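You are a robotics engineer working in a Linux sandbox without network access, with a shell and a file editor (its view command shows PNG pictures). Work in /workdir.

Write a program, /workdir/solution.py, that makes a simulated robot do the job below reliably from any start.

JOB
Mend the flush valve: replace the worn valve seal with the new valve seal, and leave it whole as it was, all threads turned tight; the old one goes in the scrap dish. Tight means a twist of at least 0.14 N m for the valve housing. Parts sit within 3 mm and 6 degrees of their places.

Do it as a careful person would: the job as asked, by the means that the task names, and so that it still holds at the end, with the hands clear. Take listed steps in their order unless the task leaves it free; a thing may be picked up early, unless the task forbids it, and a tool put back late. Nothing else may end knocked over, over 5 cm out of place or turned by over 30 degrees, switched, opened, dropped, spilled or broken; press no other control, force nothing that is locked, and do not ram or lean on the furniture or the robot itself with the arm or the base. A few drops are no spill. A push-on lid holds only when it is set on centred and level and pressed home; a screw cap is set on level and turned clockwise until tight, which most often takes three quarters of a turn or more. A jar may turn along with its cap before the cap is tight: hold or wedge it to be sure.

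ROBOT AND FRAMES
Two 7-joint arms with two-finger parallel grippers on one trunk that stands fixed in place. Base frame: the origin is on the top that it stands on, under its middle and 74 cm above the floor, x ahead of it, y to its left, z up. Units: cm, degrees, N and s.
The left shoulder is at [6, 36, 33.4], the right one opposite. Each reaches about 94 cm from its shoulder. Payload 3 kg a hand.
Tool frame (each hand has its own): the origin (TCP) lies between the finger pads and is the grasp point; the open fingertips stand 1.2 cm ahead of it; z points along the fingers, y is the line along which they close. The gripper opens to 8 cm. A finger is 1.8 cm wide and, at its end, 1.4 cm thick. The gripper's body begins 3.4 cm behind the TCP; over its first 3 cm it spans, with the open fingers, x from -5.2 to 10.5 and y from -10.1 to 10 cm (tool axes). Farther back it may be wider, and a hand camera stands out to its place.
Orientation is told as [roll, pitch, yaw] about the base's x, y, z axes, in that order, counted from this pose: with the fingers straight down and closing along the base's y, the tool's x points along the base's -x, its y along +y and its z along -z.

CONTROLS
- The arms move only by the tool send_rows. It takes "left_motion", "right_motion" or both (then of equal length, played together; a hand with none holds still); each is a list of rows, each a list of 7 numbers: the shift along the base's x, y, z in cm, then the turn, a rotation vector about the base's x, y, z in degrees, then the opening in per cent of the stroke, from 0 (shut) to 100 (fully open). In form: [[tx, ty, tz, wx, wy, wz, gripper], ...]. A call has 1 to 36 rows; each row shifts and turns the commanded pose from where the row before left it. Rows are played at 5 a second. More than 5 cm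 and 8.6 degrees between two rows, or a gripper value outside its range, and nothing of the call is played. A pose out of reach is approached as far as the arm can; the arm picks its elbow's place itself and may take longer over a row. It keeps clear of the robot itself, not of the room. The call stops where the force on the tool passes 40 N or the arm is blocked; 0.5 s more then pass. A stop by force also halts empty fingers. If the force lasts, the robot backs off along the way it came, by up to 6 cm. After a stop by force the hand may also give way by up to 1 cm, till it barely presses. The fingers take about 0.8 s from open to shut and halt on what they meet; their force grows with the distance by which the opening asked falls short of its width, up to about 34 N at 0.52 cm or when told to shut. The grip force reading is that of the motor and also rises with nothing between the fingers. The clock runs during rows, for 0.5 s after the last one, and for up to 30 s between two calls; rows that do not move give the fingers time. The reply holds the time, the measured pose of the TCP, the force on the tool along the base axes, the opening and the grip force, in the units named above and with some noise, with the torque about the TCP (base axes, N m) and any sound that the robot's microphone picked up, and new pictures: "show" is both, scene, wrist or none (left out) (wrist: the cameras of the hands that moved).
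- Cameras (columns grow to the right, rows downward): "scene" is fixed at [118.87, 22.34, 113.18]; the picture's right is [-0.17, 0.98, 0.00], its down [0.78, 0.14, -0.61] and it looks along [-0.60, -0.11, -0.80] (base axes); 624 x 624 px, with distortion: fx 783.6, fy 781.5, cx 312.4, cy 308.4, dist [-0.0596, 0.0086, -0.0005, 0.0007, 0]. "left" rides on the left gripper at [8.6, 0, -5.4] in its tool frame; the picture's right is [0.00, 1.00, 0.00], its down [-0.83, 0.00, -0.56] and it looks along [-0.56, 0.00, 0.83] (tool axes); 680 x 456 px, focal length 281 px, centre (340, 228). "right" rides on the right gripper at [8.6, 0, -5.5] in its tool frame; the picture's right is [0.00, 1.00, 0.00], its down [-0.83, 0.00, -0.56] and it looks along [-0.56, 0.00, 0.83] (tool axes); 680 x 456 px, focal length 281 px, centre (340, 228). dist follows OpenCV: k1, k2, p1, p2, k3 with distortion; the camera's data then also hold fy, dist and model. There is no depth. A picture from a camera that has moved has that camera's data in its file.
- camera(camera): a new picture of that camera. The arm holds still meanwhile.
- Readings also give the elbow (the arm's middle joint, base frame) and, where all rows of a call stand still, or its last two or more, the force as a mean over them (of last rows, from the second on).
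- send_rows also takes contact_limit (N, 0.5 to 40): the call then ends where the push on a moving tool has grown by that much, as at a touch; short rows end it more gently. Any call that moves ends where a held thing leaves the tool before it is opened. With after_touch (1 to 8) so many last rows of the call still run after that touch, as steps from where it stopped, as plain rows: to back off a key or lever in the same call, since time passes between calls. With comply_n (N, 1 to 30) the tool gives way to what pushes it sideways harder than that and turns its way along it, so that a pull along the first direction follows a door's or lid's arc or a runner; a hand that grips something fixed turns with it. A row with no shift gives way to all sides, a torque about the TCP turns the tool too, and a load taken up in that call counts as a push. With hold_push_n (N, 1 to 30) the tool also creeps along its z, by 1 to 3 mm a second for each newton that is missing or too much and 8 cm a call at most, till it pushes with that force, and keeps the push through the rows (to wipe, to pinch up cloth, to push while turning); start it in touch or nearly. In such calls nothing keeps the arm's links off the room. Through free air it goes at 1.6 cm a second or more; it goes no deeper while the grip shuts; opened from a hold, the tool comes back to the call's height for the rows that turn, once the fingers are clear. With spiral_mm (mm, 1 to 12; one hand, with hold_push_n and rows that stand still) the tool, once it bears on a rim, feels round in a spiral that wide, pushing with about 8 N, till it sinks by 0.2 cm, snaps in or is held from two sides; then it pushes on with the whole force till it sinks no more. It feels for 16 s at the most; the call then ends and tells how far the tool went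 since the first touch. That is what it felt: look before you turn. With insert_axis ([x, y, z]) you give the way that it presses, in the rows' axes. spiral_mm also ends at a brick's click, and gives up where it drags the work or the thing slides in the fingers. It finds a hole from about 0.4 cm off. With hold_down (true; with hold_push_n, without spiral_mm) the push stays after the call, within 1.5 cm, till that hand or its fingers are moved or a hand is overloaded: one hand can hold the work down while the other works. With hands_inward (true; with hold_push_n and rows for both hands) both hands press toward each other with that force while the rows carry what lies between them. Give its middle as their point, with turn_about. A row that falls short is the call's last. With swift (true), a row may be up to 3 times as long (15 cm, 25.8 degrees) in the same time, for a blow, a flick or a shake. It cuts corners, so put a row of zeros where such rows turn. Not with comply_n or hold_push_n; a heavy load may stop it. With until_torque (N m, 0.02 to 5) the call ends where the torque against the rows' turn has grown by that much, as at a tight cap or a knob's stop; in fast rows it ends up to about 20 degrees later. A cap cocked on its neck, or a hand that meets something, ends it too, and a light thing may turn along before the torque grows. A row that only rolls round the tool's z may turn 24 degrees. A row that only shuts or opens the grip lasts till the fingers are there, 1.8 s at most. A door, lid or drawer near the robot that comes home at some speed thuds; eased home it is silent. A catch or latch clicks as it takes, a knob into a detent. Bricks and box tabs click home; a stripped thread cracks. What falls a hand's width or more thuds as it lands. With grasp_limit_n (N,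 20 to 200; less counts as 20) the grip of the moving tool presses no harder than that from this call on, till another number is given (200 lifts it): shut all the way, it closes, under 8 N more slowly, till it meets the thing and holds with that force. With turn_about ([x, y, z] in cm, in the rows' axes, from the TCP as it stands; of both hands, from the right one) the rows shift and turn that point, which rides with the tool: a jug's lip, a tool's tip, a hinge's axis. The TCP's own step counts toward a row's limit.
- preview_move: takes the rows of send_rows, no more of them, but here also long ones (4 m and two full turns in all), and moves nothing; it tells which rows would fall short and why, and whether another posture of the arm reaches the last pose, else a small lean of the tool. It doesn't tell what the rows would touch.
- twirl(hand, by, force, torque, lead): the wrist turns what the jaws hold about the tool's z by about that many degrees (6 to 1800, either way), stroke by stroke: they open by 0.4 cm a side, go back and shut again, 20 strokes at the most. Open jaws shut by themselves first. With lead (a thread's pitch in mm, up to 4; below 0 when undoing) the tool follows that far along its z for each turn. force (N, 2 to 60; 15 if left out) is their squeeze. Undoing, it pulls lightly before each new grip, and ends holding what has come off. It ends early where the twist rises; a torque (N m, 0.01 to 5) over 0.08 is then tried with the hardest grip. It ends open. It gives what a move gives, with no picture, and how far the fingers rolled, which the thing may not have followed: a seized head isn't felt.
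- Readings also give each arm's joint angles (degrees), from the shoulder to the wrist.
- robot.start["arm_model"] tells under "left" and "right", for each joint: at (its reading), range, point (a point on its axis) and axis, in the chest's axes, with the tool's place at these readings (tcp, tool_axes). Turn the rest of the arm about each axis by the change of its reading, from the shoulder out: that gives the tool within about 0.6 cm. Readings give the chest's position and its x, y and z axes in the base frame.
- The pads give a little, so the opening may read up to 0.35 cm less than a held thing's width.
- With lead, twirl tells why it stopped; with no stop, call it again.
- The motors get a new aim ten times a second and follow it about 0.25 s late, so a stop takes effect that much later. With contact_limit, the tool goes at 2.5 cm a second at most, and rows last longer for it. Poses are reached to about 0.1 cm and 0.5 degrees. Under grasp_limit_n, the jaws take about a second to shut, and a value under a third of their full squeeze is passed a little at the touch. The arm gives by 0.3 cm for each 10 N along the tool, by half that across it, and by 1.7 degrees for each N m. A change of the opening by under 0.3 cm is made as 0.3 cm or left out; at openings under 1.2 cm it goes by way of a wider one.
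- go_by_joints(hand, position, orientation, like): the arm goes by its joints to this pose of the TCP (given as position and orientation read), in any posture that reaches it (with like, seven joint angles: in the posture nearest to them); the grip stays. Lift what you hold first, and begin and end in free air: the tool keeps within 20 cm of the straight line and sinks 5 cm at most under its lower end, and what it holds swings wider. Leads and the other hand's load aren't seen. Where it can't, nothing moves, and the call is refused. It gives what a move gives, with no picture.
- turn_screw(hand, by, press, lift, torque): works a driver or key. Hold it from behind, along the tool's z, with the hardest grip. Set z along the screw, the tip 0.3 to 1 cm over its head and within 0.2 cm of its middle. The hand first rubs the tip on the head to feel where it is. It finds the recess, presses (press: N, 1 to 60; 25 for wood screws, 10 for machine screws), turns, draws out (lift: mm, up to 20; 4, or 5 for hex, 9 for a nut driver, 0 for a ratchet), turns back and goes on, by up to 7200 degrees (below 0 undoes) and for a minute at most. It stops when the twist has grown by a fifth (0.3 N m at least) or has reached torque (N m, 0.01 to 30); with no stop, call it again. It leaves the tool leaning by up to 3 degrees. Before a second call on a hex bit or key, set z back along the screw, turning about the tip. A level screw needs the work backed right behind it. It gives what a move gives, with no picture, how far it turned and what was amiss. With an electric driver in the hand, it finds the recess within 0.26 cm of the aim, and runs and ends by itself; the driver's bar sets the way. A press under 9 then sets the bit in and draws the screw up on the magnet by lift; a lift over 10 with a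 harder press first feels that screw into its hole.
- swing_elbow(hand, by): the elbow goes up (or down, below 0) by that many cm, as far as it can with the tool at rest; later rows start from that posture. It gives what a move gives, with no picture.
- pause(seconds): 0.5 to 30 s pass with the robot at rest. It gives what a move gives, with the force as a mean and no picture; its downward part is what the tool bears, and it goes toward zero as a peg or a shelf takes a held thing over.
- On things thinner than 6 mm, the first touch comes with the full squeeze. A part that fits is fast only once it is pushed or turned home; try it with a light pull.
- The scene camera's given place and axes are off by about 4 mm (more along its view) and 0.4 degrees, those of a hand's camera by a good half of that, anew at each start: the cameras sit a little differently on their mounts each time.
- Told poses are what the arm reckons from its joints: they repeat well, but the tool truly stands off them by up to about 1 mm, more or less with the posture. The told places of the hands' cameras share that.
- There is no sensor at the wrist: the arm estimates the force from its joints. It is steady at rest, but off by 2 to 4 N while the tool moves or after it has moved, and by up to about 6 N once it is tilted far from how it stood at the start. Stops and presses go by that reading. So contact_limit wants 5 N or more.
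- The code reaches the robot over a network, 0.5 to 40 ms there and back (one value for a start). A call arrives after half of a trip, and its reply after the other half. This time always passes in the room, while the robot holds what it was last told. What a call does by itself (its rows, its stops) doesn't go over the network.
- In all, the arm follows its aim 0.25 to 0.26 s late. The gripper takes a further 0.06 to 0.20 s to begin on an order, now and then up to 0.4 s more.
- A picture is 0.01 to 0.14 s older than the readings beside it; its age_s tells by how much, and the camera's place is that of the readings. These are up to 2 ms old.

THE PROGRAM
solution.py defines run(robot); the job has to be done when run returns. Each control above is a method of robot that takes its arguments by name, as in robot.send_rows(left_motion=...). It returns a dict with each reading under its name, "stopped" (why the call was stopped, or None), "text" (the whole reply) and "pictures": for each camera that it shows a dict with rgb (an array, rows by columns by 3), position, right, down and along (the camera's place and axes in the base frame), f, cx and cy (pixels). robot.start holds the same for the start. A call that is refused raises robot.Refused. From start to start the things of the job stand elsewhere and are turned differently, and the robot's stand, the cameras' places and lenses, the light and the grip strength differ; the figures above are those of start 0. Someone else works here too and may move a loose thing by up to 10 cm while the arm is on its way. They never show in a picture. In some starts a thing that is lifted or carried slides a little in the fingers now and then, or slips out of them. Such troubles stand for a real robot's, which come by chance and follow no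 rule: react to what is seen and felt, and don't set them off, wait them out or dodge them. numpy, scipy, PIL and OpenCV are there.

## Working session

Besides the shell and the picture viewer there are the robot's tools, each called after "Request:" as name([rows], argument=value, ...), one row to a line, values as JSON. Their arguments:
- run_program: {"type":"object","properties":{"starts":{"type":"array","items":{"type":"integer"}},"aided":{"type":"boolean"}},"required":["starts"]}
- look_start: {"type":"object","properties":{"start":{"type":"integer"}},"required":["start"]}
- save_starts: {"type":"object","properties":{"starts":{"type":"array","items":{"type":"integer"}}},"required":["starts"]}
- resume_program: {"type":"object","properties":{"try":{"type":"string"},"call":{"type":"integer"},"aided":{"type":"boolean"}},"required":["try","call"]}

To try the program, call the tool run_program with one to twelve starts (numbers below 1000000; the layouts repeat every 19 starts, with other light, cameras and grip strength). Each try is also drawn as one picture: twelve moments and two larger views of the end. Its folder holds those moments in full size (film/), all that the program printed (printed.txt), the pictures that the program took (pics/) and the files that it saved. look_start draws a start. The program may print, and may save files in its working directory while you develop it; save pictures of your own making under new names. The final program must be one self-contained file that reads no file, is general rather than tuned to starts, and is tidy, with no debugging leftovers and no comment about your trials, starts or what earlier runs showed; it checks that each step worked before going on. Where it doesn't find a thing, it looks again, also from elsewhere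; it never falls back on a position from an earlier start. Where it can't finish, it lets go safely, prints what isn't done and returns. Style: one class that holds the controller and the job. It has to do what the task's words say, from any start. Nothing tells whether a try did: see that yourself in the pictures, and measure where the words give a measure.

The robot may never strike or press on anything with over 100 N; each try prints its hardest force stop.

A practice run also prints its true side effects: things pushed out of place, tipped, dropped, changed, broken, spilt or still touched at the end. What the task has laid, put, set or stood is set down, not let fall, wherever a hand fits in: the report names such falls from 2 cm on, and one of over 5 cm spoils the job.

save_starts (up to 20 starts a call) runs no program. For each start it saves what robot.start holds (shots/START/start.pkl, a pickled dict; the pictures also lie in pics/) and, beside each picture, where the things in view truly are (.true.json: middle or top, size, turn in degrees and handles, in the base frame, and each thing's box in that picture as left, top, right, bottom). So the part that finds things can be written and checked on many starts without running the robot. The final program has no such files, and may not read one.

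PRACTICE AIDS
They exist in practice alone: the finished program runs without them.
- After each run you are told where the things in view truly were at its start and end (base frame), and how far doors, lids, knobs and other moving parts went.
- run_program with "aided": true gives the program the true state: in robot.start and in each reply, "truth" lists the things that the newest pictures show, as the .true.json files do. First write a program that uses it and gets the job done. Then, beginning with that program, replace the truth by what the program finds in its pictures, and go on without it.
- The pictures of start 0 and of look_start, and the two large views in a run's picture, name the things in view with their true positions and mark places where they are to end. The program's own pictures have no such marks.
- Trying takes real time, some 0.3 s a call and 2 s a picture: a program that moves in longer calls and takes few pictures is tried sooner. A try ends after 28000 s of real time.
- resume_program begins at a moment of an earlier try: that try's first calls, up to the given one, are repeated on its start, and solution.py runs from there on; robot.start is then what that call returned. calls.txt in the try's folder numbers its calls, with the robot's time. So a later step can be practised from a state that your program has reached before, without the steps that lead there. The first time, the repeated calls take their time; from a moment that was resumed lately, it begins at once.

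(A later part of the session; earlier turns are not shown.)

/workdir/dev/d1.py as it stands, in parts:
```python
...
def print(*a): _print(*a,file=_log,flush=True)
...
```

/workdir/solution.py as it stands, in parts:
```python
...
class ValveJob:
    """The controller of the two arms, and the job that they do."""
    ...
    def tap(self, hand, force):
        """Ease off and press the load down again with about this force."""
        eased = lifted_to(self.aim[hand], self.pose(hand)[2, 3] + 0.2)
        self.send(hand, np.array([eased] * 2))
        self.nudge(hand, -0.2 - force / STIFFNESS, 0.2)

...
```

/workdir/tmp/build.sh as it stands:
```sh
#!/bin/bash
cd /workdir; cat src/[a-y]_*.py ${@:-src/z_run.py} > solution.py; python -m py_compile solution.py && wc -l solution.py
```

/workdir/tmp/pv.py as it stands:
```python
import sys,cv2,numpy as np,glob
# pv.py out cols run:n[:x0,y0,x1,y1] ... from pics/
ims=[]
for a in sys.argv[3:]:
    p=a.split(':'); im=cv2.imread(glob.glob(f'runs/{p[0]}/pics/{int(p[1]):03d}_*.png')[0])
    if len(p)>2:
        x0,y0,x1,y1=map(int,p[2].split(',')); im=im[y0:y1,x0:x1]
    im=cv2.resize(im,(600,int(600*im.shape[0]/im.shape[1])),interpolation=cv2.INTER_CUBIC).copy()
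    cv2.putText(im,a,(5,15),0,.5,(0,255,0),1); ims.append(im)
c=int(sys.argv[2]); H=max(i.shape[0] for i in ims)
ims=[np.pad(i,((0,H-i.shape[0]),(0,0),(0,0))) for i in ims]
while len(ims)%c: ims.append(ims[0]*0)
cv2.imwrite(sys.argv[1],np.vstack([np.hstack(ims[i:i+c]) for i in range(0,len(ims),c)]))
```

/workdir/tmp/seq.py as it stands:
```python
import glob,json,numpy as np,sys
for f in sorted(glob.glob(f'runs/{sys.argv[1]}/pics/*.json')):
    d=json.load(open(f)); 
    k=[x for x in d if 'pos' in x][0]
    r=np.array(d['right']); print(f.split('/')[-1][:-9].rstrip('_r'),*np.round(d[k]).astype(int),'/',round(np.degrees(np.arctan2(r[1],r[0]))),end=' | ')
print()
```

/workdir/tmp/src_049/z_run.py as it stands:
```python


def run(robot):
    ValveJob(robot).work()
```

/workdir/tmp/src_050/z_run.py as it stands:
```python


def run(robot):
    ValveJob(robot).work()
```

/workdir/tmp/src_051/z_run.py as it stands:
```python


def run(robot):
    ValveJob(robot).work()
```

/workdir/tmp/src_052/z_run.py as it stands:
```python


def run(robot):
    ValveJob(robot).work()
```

Request:
run_program(starts=[88,89,90,91,92,93,94,95,96,97,98,99])

```text
start 88: the program ran to its end; ended at 811 s after 534 calls; force stops 0; side effects: none; picture: runs/052_start88/film.png
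truly, at the start (base frame, cm): valve base middle [38.9, 10.3, 6.9], turned 6.0 degrees; new valve seal middle [18.7, -14.6, 1.1], turned 71.0 degrees; valve housing middle [38.9, 10.3, 7.3], turned 6.0 degrees; flush button middle [38.9, 10.3, 13.4], turned 6.0 degrees; scrap dish top [60.2, 26.5, 0.4], turned -113.0 degrees; scrap dish middle [60.2, 26.5, 1.1], turned 67.0 degrees; valve leaflet middle [23.2, 24.0, 13.3], turned 43.0 degrees
truly, at the end (base frame, cm): valve base middle [39.0, 10.4, 6.9], turned 6.0 degrees; valve housing middle [39.0, 10.4, 7.3], turned 5.0 degrees; flush button middle [39.0, 10.4, 13.4], turned 6.0 degrees; worn valve seal middle [59.5, 27.2, 1.1], turned 16.0 degrees; scrap dish top [59.7, 26.6, 0.4], turned -112.0 degrees
The flush valve is mended.

start 89: the program ran to its end; ended at 865 s after 593 calls; force stops 0; side effects: none; picture: runs/052_start89/film.png
truly, at the start (base frame, cm): valve base middle [44.1, 1.4, 6.9], turned 61.0 degrees; new valve seal middle [11.4, -17.5, 1.1], turned 13.0 degrees; valve housing middle [44.1, 1.4, 7.3], turned 61.0 degrees; flush button middle [44.1, 1.4, 13.4], turned 61.0 degrees; scrap dish top [54.5, 16.8, 0.4], turned -115.0 degrees; scrap dish middle [54.5, 16.8, 1.1], turned 65.0 degrees; valve leaflet middle [22.8, 19.1, 13.3], turned 60.0 degrees
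truly, at the end (base frame, cm): valve base middle [44.4, 1.4, 6.9], turned 52.0 degrees; valve housing middle [44.4, 1.4, 7.3], turned 55.0 degrees; flush button middle [44.4, 1.4, 13.4], turned 51.0 degrees; worn valve seal middle [55.4, 17.2, 1.1], turned 50.0 degrees; scrap dish top [55.0, 16.5, 0.4], turned -115.0 degrees
The flush valve is mended.

start 90: the program ran to its end; ended at 738 s after 484 calls; force stops 0; side effects: none; picture: runs/052_start90/film.png
truly, at the start (base frame, cm): valve base middle [48.3, -7.7, 6.9], turned 98.0 degrees; new valve seal middle [53.0, -37.9, 1.1], turned 119.0 degrees; valve housing middle [48.3, -7.7, 7.3], turned 98.0 degrees; flush button middle [48.3, -7.7, 13.4], turned 98.0 degrees; scrap dish top [20.4, 3.2, 0.4], turned -41.0 degrees; spares tray middle [53.0, -37.9, 0.6], turned 119.0 degrees; scrap dish middle [20.4, 3.2, 1.1], turned 139.0 degrees
truly, at the end (base frame, cm): valve base middle [48.2, -8.1, 6.9], turned 88.0 degrees; valve housing middle [48.2, -8.1, 7.3], turned 86.0 degrees; flush button middle [48.2, -8.1, 13.4], turned 88.0 degrees; worn valve seal middle [20.6, 4.2, 1.1], turned -99.0 degrees; scrap dish top [20.1, 3.5, 0.4], turned -40.0 degrees
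The flush valve is mended.

start 91: the program ran to its end; ended at 876 s after 552 calls; force stops 1, the hardest at 42 N; side effects: none; picture: runs/052_start91/film.png
truly, at the start (base frame, cm): valve base middle [21.4, 17.5, 6.9], turned -158.0 degrees; new valve seal middle [20.4, 42.4, 1.1], turned -123.0 degrees; valve housing middle [21.4, 17.5, 7.3], turned -158.0 degrees; flush button middle [21.4, 17.5, 13.4], turned -158.0 degrees; scrap dish top [18.2, -19.7, 0.4], turned 88.0 degrees; valve leaflet middle [45.8, 14.4, 13.3], turned -72.0 degrees; yellow t-shirt middle [40.9, 64.9, 4.2], its own corners (two of the hem, then the upper outer ends) [[40.9, 72.3, 0.5], [42.3, 65.0, 0.5], [31.6, 59.6, 0.5], [49.4, 69.9, 0.5]], the middle of its top edge [40.0, 57.0, 1.1], 19% lying open; small washing basket middle [41.0, 65.0, 4.3], turned 180.0 degrees; spares tray middle [20.4, 42.4, 0.6], turned -123.0 degrees
truly, at the end (base frame, cm): valve base middle [21.4, 17.5, 6.9], turned -157.0 degrees; new valve seal middle [21.4, 17.6, 4.1], turned 145.0 degrees; valve housing middle [21.4, 17.5, 7.3], turned -157.0 degrees; flush button middle [21.4, 17.5, 13.4], turned -156.0 degrees; worn valve seal middle [18.9, -19.3, 1.1], turned 119.0 degrees; scrap dish top [18.4, -19.9, 0.4], turned 88.0 degrees; yellow t-shirt middle [40.9, 64.9, 4.2], its own corners (two of the hem, then the upper outer ends) [[40.9, 72.3, 0.5], [42.3, 65.0, 0.5], [31.6, 59.6, 0.5], [49.4, 69.9, 0.5]], the middle of its top edge [40.0, 57.0, 1.1], 19% lying open
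The flush valve is mended.

start 92: the program ran to its end; ended at 752 s after 489 calls; force stops 0; side effects: none; picture: runs/052_start92/film.png
truly, at the start (base frame, cm): valve base middle [49.8, -15.3, 6.9], turned 46.0 degrees; new valve seal middle [39.6, -35.2, 1.1], turned 62.0 degrees; valve housing middle [49.8, -15.3, 7.3], turned 46.0 degrees; flush button middle [49.8, -15.3, 13.4], turned 46.0 degrees; scrap dish top [46.8, 24.8, 0.4], turned -105.0 degrees; spares tray middle [39.6, -35.2, 0.6], turned 62.0 degrees; scrap dish middle [46.8, 24.8, 1.1], turned 75.0 degrees; valve leaflet middle [22.7, 5.3, 13.3], turned 97.0 degrees
truly, at the end (base frame, cm): valve base middle [50.4, -15.7, 6.9], turned 39.0 degrees; valve housing middle [50.4, -15.7, 7.3], turned 36.0 degrees; flush button middle [50.4, -15.7, 13.4], turned 39.0 degrees; worn valve seal middle [47.5, 25.7, 1.1], turned 16.0 degrees; scrap dish top [47.1, 24.8, 0.4], turned -106.0 degrees; yellow t-shirt middle [24.0, -59.9, 4.2], its own corners (two of the hem, then the upper outer ends) [[24.1, -67.3, 0.5], [22.7, -60.0, 0.5], [33.4, -54.6, 0.5], [15.6, -64.9, 0.5]], the middle of its top edge [25.0, -52.0, 1.1], 19% lying open; small washing basket middle [24.0, -60.0, 4.3], turned 0.0 degrees
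The flush valve is mended.

start 93: the program ran to its end; ended at 680 s after 463 calls; force stops 0; side effects: none; picture: runs/052_start93/film.png
truly, at the start (base frame, cm): valve base middle [53.2, 8.1, 6.9], turned 98.0 degrees; new valve seal middle [25.0, -13.0, 1.1], turned 33.0 degrees; valve housing middle [53.2, 8.1, 7.3], turned 98.0 degrees; flush button middle [53.2, 8.1, 13.4], turned 98.0 degrees; scrap dish top [62.8, 29.4, 0.4], turned -147.0 degrees; valve leaflet middle [24.7, 20.6, 13.3], turned 30.0 degrees; scrap dish middle [62.8, 29.4, 1.1], turned 33.0 degrees
truly, at the end (base frame, cm): valve base middle [52.6, 6.9, 6.9], turned 84.0 degrees; valve housing middle [52.6, 6.9, 7.3], turned 81.0 degrees; flush button middle [52.6, 6.9, 13.4], turned 85.0 degrees; worn valve seal middle [62.8, 30.1, 1.1], turned 135.0 degrees; scrap dish top [62.5, 29.6, 0.4], turned -146.0 degrees
The flush valve is mended.

start 94: the program ran to its end; ended at 831 s after 540 calls; force stops 0; side effects: none; picture: runs/052_start94/film.png
truly, at the start (base frame, cm): valve base middle [27.8, 3.9, 6.9], turned 78.0 degrees; new valve seal middle [14.5, -10.7, 1.1], turned 52.0 degrees; valve housing middle [27.8, 3.9, 7.3], turned 78.0 degrees; flush button middle [27.8, 3.9, 13.4], turned 78.0 degrees; scrap dish top [54.7, 27.0, 0.4], turned -121.0 degrees; scrap dish middle [54.7, 27.0, 1.1], turned 59.0 degrees; valve leaflet middle [22.9, 25.2, 13.3], turned 47.0 degrees
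truly, at the end (base frame, cm): valve base middle [27.9, 3.9, 6.9], turned 77.0 degrees; valve housing middle [27.9, 3.9, 7.3], turned 76.0 degrees; flush button middle [27.9, 3.9, 13.4], turned 78.0 degrees; worn valve seal middle [55.6, 27.8, 1.1], turned 14.0 degrees; scrap dish top [54.9, 26.9, 0.4], turned -121.0 degrees
The flush valve is mended.

start 95: the program ran to its end; ended at 783 s after 517 calls; force stops 0; side effects: none; picture: runs/052_start95/film.png
truly, at the start (base frame, cm): valve base middle [41.4, 8.8, 6.9], turned 59.0 degrees; new valve seal middle [14.2, -9.2, 1.1], turned 34.0 degrees; valve housing middle [41.4, 8.8, 7.3], turned 59.0 degrees; flush button middle [41.4, 8.8, 13.4], turned 59.0 degrees; scrap dish top [53.3, 24.7, 0.4], turned -98.0 degrees; scrap dish middle [53.3, 24.7, 1.1], turned 82.0 degrees; valve leaflet middle [24.3, 25.3, 13.3], turned 50.0 degrees
truly, at the end (base frame, cm): valve base middle [41.1, 8.6, 6.9], turned 52.0 degrees; new valve seal middle [41.2, 8.6, 4.1], turned 55.0 degrees; valve housing middle [41.1, 8.6, 7.3], turned 50.0 degrees; flush button middle [41.1, 8.6, 13.4], turned 52.0 degrees; worn valve seal middle [53.9, 24.0, 1.1], turned -28.0 degrees; scrap dish top [53.6, 25.0, 0.4], turned -98.0 degrees
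The flush valve is mended.

start 96: the program ran to its end; ended at 853 s after 529 calls; force stops 0; side effects: none; picture: runs/052_start96/film.png
truly, at the start (base frame, cm): valve base middle [34.0, -1.1, 6.9], turned 23.0 degrees; new valve seal middle [20.2, -15.6, 1.1], turned 16.0 degrees; valve housing middle [34.0, -1.1, 7.3], turned 23.0 degrees; flush button middle [34.0, -1.1, 13.4], turned 23.0 degrees; scrap dish top [59.7, 22.8, 0.4], turned -121.0 degrees; scrap dish middle [59.7, 22.8, 1.1], turned 59.0 degrees; valve leaflet middle [25.1, 22.1, 13.3], turned 32.0 degrees
truly, at the end (base frame, cm): valve base middle [34.4, -1.1, 6.9], turned 6.0 degrees; new valve seal middle [34.4, -1.1, 4.1], turned 36.0 degrees; valve housing middle [34.4, -1.1, 7.3], turned 5.0 degrees; flush button middle [34.4, -1.1, 13.4], turned 6.0 degrees; worn valve seal middle [59.8, 22.3, 1.1], turned 77.0 degrees; scrap dish top [60.0, 22.8, 0.4], turned -121.0 degrees
Setback: the seal has slid in the fingers
The flush valve is mended.

start 97: the program ran to its end; ended at 988 s after 607 calls; force stops 0; side effects: none; picture: runs/052_start97/film.png
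truly, at the start (base frame, cm): valve base middle [9.1, 18.9, 6.9], turned -55.0 degrees; new valve seal middle [22.7, 36.3, 1.1], turned -78.0 degrees; valve housing middle [9.1, 18.9, 7.3], turned -55.0 degrees; flush button middle [9.1, 18.9, 13.4], turned -55.0 degrees; scrap dish top [19.9, -15.8, 0.4], turned 70.0 degrees; valve leaflet middle [45.5, -0.9, 13.3], turned -76.0 degrees; yellow t-shirt middle [40.9, 65.0, 4.2], its own corners (two of the hem, then the upper outer ends) [[40.8, 72.3, 0.5], [42.3, 65.0, 0.5], [31.5, 59.6, 0.5], [49.4, 69.9, 0.5]], the middle of its top edge [40.0, 57.0, 1.1], 19% lying open; small washing basket middle [41.0, 65.0, 4.3], turned -180.0 degrees; spares tray middle [22.7, 36.3, 0.6], turned -78.0 degrees
truly, at the end (base frame, cm): valve base middle [11.6, 18.9, 6.9], turned -55.0 degrees; valve housing middle [11.6, 18.9, 7.3], turned -53.0 degrees; flush button middle [11.6, 18.9, 13.4], turned -55.0 degrees; worn valve seal middle [19.5, -14.8, 1.1], turned 41.0 degrees; scrap dish top [19.2, -15.7, 0.4], turned 70.0 degrees; yellow t-shirt middle [40.9, 65.0, 4.2], its own corners (two of the hem, then the upper outer ends) [[40.8, 72.3, 0.5], [42.3, 65.0, 0.5], [31.5, 59.6, 0.5], [49.4, 69.9, 0.5]], the middle of its top edge [40.0, 57.0, 1.1], 19% lying open
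Setback: the plunger has slid in the fingers
The flush valve is mended.

start 98: the program ran to its end; ended at 548 s after 346 calls; force stops 2, the hardest at 56 N; side effects: fv seal is still touched; picture: runs/052_start98/film.png
truly, at the start (base frame, cm): valve base middle [43.0, 8.7, 6.9], turned 98.0 degrees; new valve seal middle [17.7, -12.9, 1.1], turned 45.0 degrees; valve housing middle [43.0, 8.7, 7.3], turned 98.0 degrees; flush button middle [43.0, 8.7, 13.4], turned 98.0 degrees; scrap dish top [58.3, 24.4, 0.4], turned -110.0 degrees; scrap dish middle [58.3, 24.4, 1.1], turned 70.0 degrees; valve leaflet middle [24.6, 24.5, 13.3], turned 31.0 degrees
truly, at the end (base frame, cm): valve base middle [26.0, 65.8, 41.1], turned 67.0 degrees; new valve seal middle [26.1, 65.9, 47.2], turned -143.0 degrees; valve plunger middle [43.6, -19.5, 3.2], turned 90.0 degrees; valve float middle [43.5, -19.5, 1.8], turned 90.0 degrees; valve housing middle [63.1, -0.1, 5.1], turned 177.0 degrees; flush button middle [51.1, -9.2, 1.0], turned 60.0 degrees; worn valve seal middle [58.9, 23.7, 1.1], turned 3.0 degrees; scrap dish top [58.3, 24.9, 0.4], turned -111.0 degrees
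Setback: the left hand was stopped at its work: stopped in row 10 (left hand): the force on the tool passed its limit at 44 N (the readings are from after the stop); the commanded pose is now the measured one
Setback: the left hand was stopped on its way: stopped in row 2 (left hand): the force on the tool passed its limit at 56 N (the readings are from after the stop); the commanded pose is now the measured one
Setback: the left hand has lost the seal
Setback: the seal is nowhere to be seen
Not done: put the new seal on; push the seal home with the plunger; set the housing on; turn the housing tight; press the button on; stand the valve back in its place; take the hands clear.

start 99: the program ran to its end; ended at 750 s after 504 calls; force stops 0; side effects: none; picture: runs/052_start99/film.png
truly, at the start (base frame, cm): valve base middle [40.2, -4.9, 6.9], turned 25.0 degrees; new valve seal middle [16.6, -14.4, 1.1], turned 43.0 degrees; valve housing middle [40.2, -4.9, 7.3], turned 25.0 degrees; flush button middle [40.2, -4.9, 13.4], turned 25.0 degrees; scrap dish top [65.1, 27.0, 0.4], turned -123.0 degrees; scrap dish middle [65.1, 27.0, 1.1], turned 57.0 degrees; valve leaflet middle [29.0, 26.2, 13.3], turned 47.0 degrees
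truly, at the end (base frame, cm): valve base middle [40.3, -5.0, 6.9], turned 12.0 degrees; new valve seal middle [40.2, -5.0, 4.1], turned 64.0 degrees; valve plunger middle [40.3, -5.0, 8.0], turned 9.0 degrees; valve float middle [40.3, -4.9, 6.6], turned 9.0 degrees; valve housing middle [40.3, -5.0, 7.3], turned 10.0 degrees; flush button middle [40.3, -5.0, 13.4], turned 13.0 degrees; worn valve seal middle [65.2, 28.0, 1.1], turned 11.0 degrees; scrap dish top [64.9, 27.1, 0.4], turned -123.0 degrees
Setback: the seal has slid in the fingers
The flush valve is mended.
```

```bash
cd /workdir; python3 tmp/seq.py 052_start98; awk '{printf "%s %s %s;", $1,$2,substr($4,1,4)}' runs/052_start98/calls.txt | tr ';' '\n' | sed -n 285,346p | tr '\n' ';'
```

```text
000 48 36 38 / 90 | 000 47 -9 39 / 90 | 000_s 113 13 62 / 91 | 008 22 -12 55 / 150 | 012 55 -9 53 / 180 | 015 51 -46 53 / 165 | 021 22 12 55 / 30 | 025 55 9 53 / 0 | 028 51 46 53 / 15 | 035 58 0 31 / 60 | 040 34 10 28 / 80 | 049 34 10 23 / 80 | 055 34 10 19 / 80 | 058 34 11 24 / 80 | 060 34 11 24 / 80 | 070 45 -3 19 / 41 | 077 45 -3 19 / 41 | 084 41 1 33 / 165 | 087 41 0 22 / 165 | 098 47 1 17 / -155 | 107 51 7 17 / -99 | 117 52 7 17 / -99 | 126 52 7 17 / -99 | 135 52 7 17 / -99 | 144 52 7 17 / -99 | 153 52 7 17 / -99 | 162 51 7 18 / -99 | 171 52 7 17 / -99 | 175 41 1 17 / 165 | 177 41 0 19 / 165 | 182 60 -8 27 / 159 | 188 60 -8 27 / 159 | 191 45 0 30 / -168 | 195 45 0 22 / -168 | 200 45 0 16 / -168 | 205 44 -28 24 / -180 | 211 44 -28 24 / -180 | 220 34 -6 30 / -30 | 226 42 8 32 / 130 | 230 42 7 27 / 130 | 274 58 26 22 / 22 | 275 58 26 22 / 22 | 283 58 25 24 / 22 | 290 27 -10 16 / -75 | 293 27 -10 7 / -75 | 298 27 -10 4 / -75 | 302 72 23 16 / 15 | 310 72 23 16 / 15 | 313 75 22 19 / 0 | 316 75 22 10 / 0 | 321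 75 22 7 / 0 | 326 35 5 25 / 117 | 333 35 6 21 / 117 | 361 24 -5 19 / 90 | 367 25 -4 19 / 90 | 374 29 -7 43 / 120 | 377 47 -9 43 / 165 | 380 29 10 43 / 90 | 383 29 -22 43 / 120 | 386 17 -4 43 / 75 | 
285 466.0 prev;286 466.0 came;287 468.0 send;288 469.1 send;289 470.0 send;290 471.6 send;291 472.7 send;292 473.6 send;293 473.6 came;294 474.8 send;295 475.9 send;296 476.9 send;297 478.6 send;298 479.7 send;299 480.6 send;300 482.1 send;301 483.0 send;302 484.7 send;303 485.6 send;304 487.6 send;305 488.5 send;306 490.4 send;307 491.3 send;308 493.4 send;309 494.3 send;310 496.6 send;311 497.6 send;312 499.9 send;313 500.8 send;314 503.3 send;315 504.2 send;316 506.7 send;317 508.4 send;318 514.1 send;319 514.2 prev;320 514.2 came;321 515.1 send;322 516.8 send;323 521.1 send;324 521.1 prev;325 521.1 came;326 522.3 send;327 523.4 send;328 524.7 send;329 526.6 send;330 529.2 send;331 529.2 prev;332 529.2 came;333 531.8 send;334 531.8 prev;335 531.8 came;336 535.3 send;337 535.3 prev;338 535.3 came;339 538.6 send;340 538.6 prev;341 538.6 came;342 541.4 send;343 541.4 prev;344 541.4 came;345 548.1 send;346 548.1 prev;
```

View /workdir/runs/052_start98/film.png

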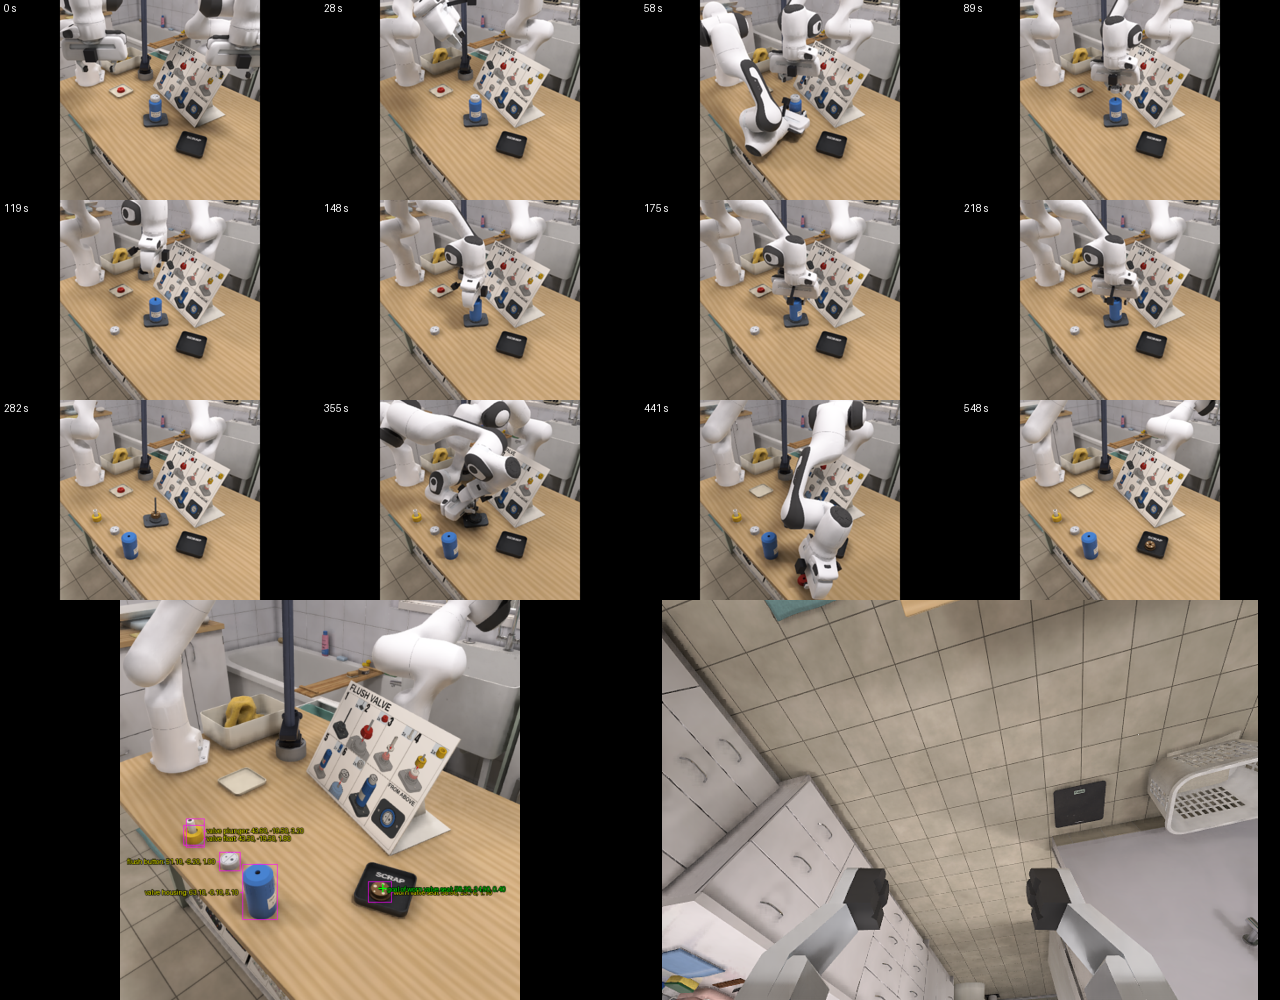

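```bash
cd /workdir; R=052_start98; python3 tmp/pv.py tmp/o.png 3 $R:321 $R:326 $R:333 $R:361 $R:367 $R:374; python3 -c "
import cv2; im=cv2.imread('/workdir/tmp/o.png'); cv2.imwrite('/workdir/tmp/o.png',cv2.resize(im,None,fx=.85,fy=.85,interpolation=cv2.INTER_AREA))"; sed -n '/STEP 6/,/STEP 7/p' runs/051_start79/log.txt | grep -A32 "check#.*seal" | tail -48 | cut -c1-175
```

```text
   .382 579s l 3  p[37.54, -25.61, 3.4] o[0.2, -0.1, -165.2] f[0.5, -1.3, 1.4] tz-0.05 w6.24 
   .383 581s l 5 {'contact_limit': 8} p[37.56, -25.51, 1.95] o[0.2, -0.1, -165.7] f[1.3, -0.9, 0.5] tz-0.05 w6.24 
   .384 582s l 3 {'contact_limit': 7} p[37.55, -25.59, 1.38] o[0.2, -0.1, -165.2] f[1.7, -1.1, 0.5] tz-0.03 w6.24 
   .385 583s l 2  p[37.55, -25.6, 1.39] o[-0.2, 0.1, -165.2] f[3.2, -1.1, 0.4] tz-0.09 w3.74 
  learn#386 seal [ 37.53 -25.5   -0.  ] up [-0.  0.] err [ 0.03  0.1  -0.  ] yaw 60 118.0 tilt 0
   .387 585s l 7  p[37.53, -25.58, 13.43] o[-0.2, 0.1, -165.2] f[-0.2, 0.0, -1.8] tz-0.2 w3.74 
  POSTURE left [ 52.2  39.1  12.7  92.5 -10.6  49.8 -96.1] -> [-49. -30.  87. 142.  43.  49.  -1.]
   .388 589s l 11  p[37.53, -25.55, 49.91] o[-0.3, 0.1, -165.2] f[0.7, -1.9, 1.2] tz-0.08 w3.74 
   .389 591s l 0 {'like': [10, -2, 34, 81, 10, 95, -48]} p[42.1, -4.8, 60.97] o[-2.2, -10.5, -93.1] f[1.4, -1.9, -1.3] tz-0.26 w3.74 
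   .390 593s l 0 {'like': [-35, -37, 53, 116, 29, 89, 4]} p[42.98, 8.97, 47.44] o[-0.2, 0.2, -6.6] f[-0.3, -1.9, -0.5] tz-0.13 w3.74 
   .391 595s l 9  p[42.76, 8.89, 19.37] o[-0.2, 0.2, -6.7] f[2.1, -2.6, 0.9] tz0.03 w3.74 
  -> [-48.6 -28.6  86.3 142.2  40.6  47.7   0.5] True
  check#393 seal [42.78  8.93 18.01] up [ 0. -0.] err [-0.12  0.13 -0.09] yaw -142 -84.0 tilt 0
  spot#393 valve 2 [42.82  8.91  0.  ] -67.4 err [-0.18  0.11  0.  ] yaw -68.0 tilt 0
   .394 597s l 7  p[43.01, 9.7, 16.54] o[-0.2, -0.3, -6.7] f[2.8, -2.3, 1.7] tz0.07 w3.74 
   .395 598s l 3  p[42.86, 9.64, 15.98] o[-0.1, 0.2, -6.7] f[0.8, -0.6, 0.6] tz0.05 w3.74 
   .396 600s l 2  p[42.85, 9.66, 15.57] o[-0.1, 0.2, -6.7] f[-0.6, -2.1, 1.2] tz-0.04 w3.74 
   .397 601s l 9 {'contact_limit': 6} p[42.87, 9.63, 15.1] o[-0.1, 0.2, -6.7] f[-0.6, -2.0, 2.5] tz0.05 w3.74 stopped in row 6 (left hand): the force on the tool changed by as
   .398 602s l 3  p[42.88, 9.63, 15.1] o[-0.1, 0.2, -6.7] f[-0.5, -2.1, 2.2] tz0.04 w3.74 
   .399 603s l 2  p[42.79, 9.75, 16.06] o[-0.1, 0.2, -6.7] f[1.1, -1.4, -1.0] tz-0.28 w3.74 
  check#400 seal [42.84  9.74 14.65] up [ 0. -0.] err [-0.16  0.14 -0.15] yaw -142 -84.0 tilt 0
  spot#400 valve 2 [42.87  8.9   0.  ] -67.3 err [-0.13  0.1   0.  ] yaw -68.0 tilt 0
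   .401 605s l 4  p[42.87, 8.87, 16.63] o[-0.1, 0.2, -6.7] f[0.4, -2.3, 0.9] tz-0.26 w3.74 
   .402 606s l 3  p[42.8, 8.9, 16.05] o[-0.7, -0.1, -6.7] f[0.6, -2.7, -0.4] tz-0.06 w3.74 
   .403 607s l 2  p[42.84, 8.91, 15.61] o[-0.1, 0.2, -6.7] f[0.5, -2.3, 0.2] tz-0.07 w3.74 
   .404 610s l 8 {'contact_limit': 6} p[42.87, 8.85, 14.5] o[-0.1, 0.2, -6.8] f[-0.4, -4.1, 3.9] tz-0.06 w4.37 
   .405 611s l 3  p[42.87, 8.85, 14.5] o[-0.1, 0.2, -6.8] f[-0.2, -4.2, 3.6] tz-0.06 w4.37 
   .406 612s l 2  p[42.85, 8.87, 14.54] o[-0.1, 0.2, -6.8] f[0.7, -2.1, -1.8] tz-0.12 w4.37 
   .407 613s l 5  p[42.88, 8.86, 14.38] o[-0.1, 0.2, -6.8] f[-0.2, -2.9, 6.8] tz-0.12 w4.37 
   .408 614s l 2  p[42.89, 8.89, 14.48] o[-0.1, 0.2, -6.8] f[-0.4, -3.6, -1.9] tz-0.18 w4.37 
   .409 616s l 6  p[42.88, 8.81, 14.09] o[-0.1, 0.1, -6.8] f[0.4, -3.2, 7.5] tz-0.26 w4.37 
   .410 617s l 2  p[42.87, 8.9, 14.14] o[0.0, 0.2, -6.8] f[0.2, -1.8, -3.9] tz-0.12 w4.37 
   .411 619s l 7  p[42.94, 8.87, 13.71] o[-0.1, 0.1, -6.7] f[1.0, -2.9, 4.8] tz-0.2 w4.37 
   .412 620s l 3  p[42.86, 8.91, 13.7] o[-0.1, 0.2, -6.8] f[0.8, -1.5, -1.1] tz-0.16 w4.37 
  check#413 seal [42.53  8.94 12.57] up [ 0. -0.] err [-0.47  0.14  0.17] yaw -142 -83.0 tilt 0
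  spot#413 valve 2 [42.87  8.95  0.  ] -67.3 err [-0.13  0.15  0.  ] yaw -68.0 tilt 0
   .414 621s l 2  p[42.86, 8.91, 13.7] o[-0.1, 0.2, -6.8] f[0.1, -1.8, -1.1] tz-0.17 w5.97 
   .415 623s l 5  p[42.85, 8.92, 18.99] o[-0.1, 0.2, -6.8] f[-0.3, -2.1, -0.2] tz-0.16 w5.97 
  spot#416 valve 2 [42.83  8.89  0.  ] -67.1 err [-0.17  0.09  0.  ] yaw -68.0 tilt 0
   .418 625s l 5  p[42.84, 8.92, 24.59] o[0.3, 0.0, -7.2] f[0.4, -2.2, -0.3] tz-0.18 w5.97 
  spot#420 valve 2 [42.83  8.86  0.  ] -67.0 err [-0.17  0.06  0.  ] yaw -68.0 tilt 0
   .421 626s l 2  p[42.83, 8.85, 24.57] o[0.3, 0.0, -7.3] f[1.0, -1.4, -0.3] tz-0.11 w1.52 
   .422 628s l 5  p[42.82, 8.79, 18.03] o[-0.2, 0.0, -7.2] f[1.4, -1.4, -0.6] tz-0.09 w1.52 
   .423 629s l 2  p[42.87, 8.88, 16.84] o[-0.1, 0.0, -7.2] f[0.8, -1.5, 0.7] tz-0.11 w1.52 
   .424 634s l 26 {'contact_limit': 30} p[42.9, 8.86, 11.81] o[-0.2, 0.0, -7.2] f[0.3, -2.3, 5.6] tz-0.09 w1.52 
   .425 636s l 3  p[42.83, 8.89, 11.88] o[-0.1, 0.0, -7.2] f[0.4, -1.1, -0.5] tz0.02 w1.52 
   .426 637s l 6  p[42.85, 8.95, 19.02] o[-0.2, 0.0, -7.2] f[0.1, -1.9, -1.8] tz-0.17 w1.52 
STEP 7 push the seal home with the plunger call 426 t 637.4
```

View /workdir/tmp/o.png

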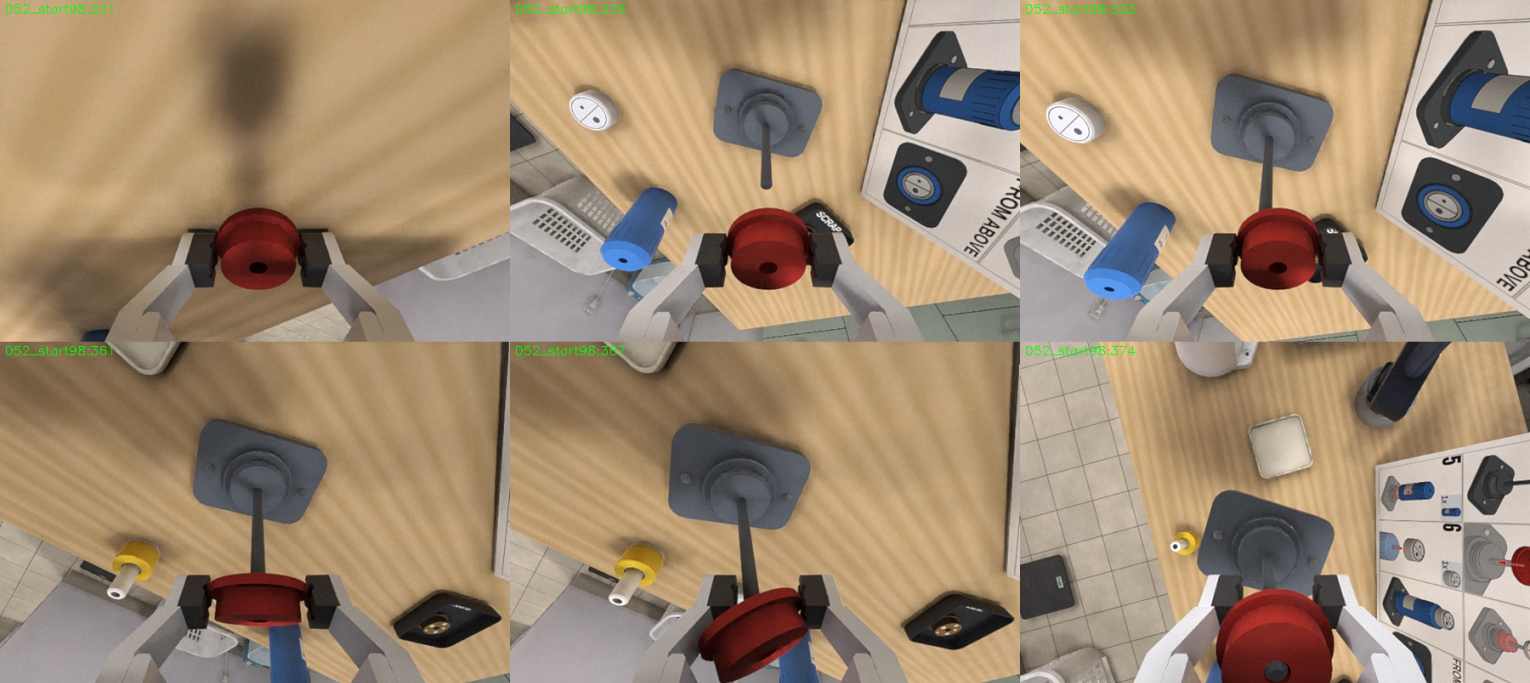

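```bash
cd /workdir; cp solution.py tmp/final_052.py; cat > dev/p1.py <<'E'

import pickle
def run(robot):
    j=ValveJob(robot); h='left'; j.opening[h]=0
    def show(tag,pic=True):
        r=robot.camera(camera=h) if pic else j.reading
        print(tag,r[h+'_position'],r[h+'_orientation'],r[h+'_force'],r[h+'_ft_torque'],r[h+'_gripper_width'],[(t['name'][:9],np.round(t['centre'],2).tolist(),t.get('foot_top_z'),t.get('tilt')) for t in r.get('truth',[]) if t['name'] in('valve base','new valve seal')])
    show('start')
    for f in range(7,32,3):
        try: j.tap(h,f)
        except RuntimeError as e: print(e)
        show(f)
E
tmp/build.sh dev/p1.py
```

```text
1904 solution.py
```

Request:
resume_program(try="052_start98", call=298, aided=true)

```text
start 98: the program crashed; ended at 480 s after 1 calls; force stops 0; side effects: fv seal is still touched; picture: runs/053_start98/film.png
truly, at the start (base frame, cm): valve base middle [43.0, 8.7, 6.9], turned 98.0 degrees; new valve seal middle [17.7, -12.9, 1.1], turned 45.0 degrees; valve housing middle [43.0, 8.7, 7.3], turned 98.0 degrees; flush button middle [43.0, 8.7, 13.4], turned 98.0 degrees; scrap dish top [58.3, 24.4, 0.4], turned -110.0 degrees; scrap dish middle [58.3, 24.4, 1.1], turned 70.0 degrees; valve leaflet middle [24.6, 24.5, 13.3], turned 31.0 degrees
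truly, at the end (base frame, cm): valve base middle [43.2, 8.7, 6.9], turned 101.0 degrees; new valve seal middle [43.4, 8.7, 14.3], turned -102.0 degrees; valve plunger middle [43.6, -19.5, 3.2], turned 90.0 degrees; valve float middle [43.5, -19.5, 1.8], turned 90.0 degrees; valve housing middle [63.1, -0.1, 5.1], turned 177.0 degrees; flush button middle [51.1, -9.2, 1.0], turned 60.0 degrees; worn valve seal middle [58.9, 23.7, 1.1], turned 3.0 degrees; scrap dish top [58.3, 24.9, 0.4], turned -111.0 degrees; valve leaflet middle [24.6, 24.5, 13.3], turned 31.0 degrees; scrap dish middle [58.3, 24.9, 1.1], turned 69.0 degrees; spares tray middle [17.6, -12.9, 0.6], turned 45.0 degrees
Traceback (most recent call last):
  File "solution.py", line 1900, in run
    show('start')
    ~~~~^^^^^^^^^
  File "solution.py", line 1899, in show
    print(tag,r[h+'_position'],r[h+'_orientation'],r[h+'_force'],r[h+'_ft_torque'],r[h+'_gripper_width'],[(t['name'][:9],np.round(t['centre'],2).tolist(),t.get('foot_top_z'),t.get('tilt')) for t in r.get('truth',[]) if t['name'] in('valve base','new valve seal')])
              ~^^^^^^^^^^^^^^^
KeyError: 'left_position'
```

```bash
cd /workdir && ls && ls src tmp | head -100 && diff -rq src tmp/src_052; cmp solution.py tmp/final_052.py; cat tmp/build.sh
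```

```text
__pycache__
dev
pics
runs
shots
solution.py
src
start0
surv
tmp
src:
a_head.py
a_view.py
a_xmodels.py
b_init.py
c_kin.py
d_motion.py
e_see.py
f_plan.py
g_hand.py
h_job.py
i_run.py
z_run.py

tmp:
D.pkl
a.png
build.sh
cam.py
col.py
col2.py
col3.py
e1.py
e2.py
e3.py
e4.py
e5.py
ed.py
faces.pkl
final_052.py
lay.py
leaf.png
m.png
m0.png
m1.png
m15.png
m2.png
m3.png
mont.py
o.png
out.sh
p5.py
pad.py
pad2.py
pad3.py
pad4.py
pads.pkl
plan1.py
plan2.py
plan3.py
plan4.py
prof.py
pv.py
s1.txt
s2.txt
seq.py
sim.py
simA.txt
simB.txt
sims.sh
src_031
src_032
src_035
src_045
src_046
src_048
src_049
src_050
src_051
src_052
t.py
t1.py
t10.py
t11.py
t12.py
t13.py
t14.py
t15.py
t16.py
t17.py
t18.py
t19.py
t2.py
t20.py
t21.py
t22.py
t23.py
t24.py
t25.py
t26.py
t27.py
t3.py
t4.py
t5.py
t6.py
t7.py
t8.py
t9.py
v0.py
v1.py
solution.py tmp/final_052.py differ: byte 97438, line 1894
#!/bin/bash
cd /workdir; cat src/[a-y]_*.py ${@:-src/z_run.py} > solution.py; python -m py_compile solution.py && wc -l solution.py
```

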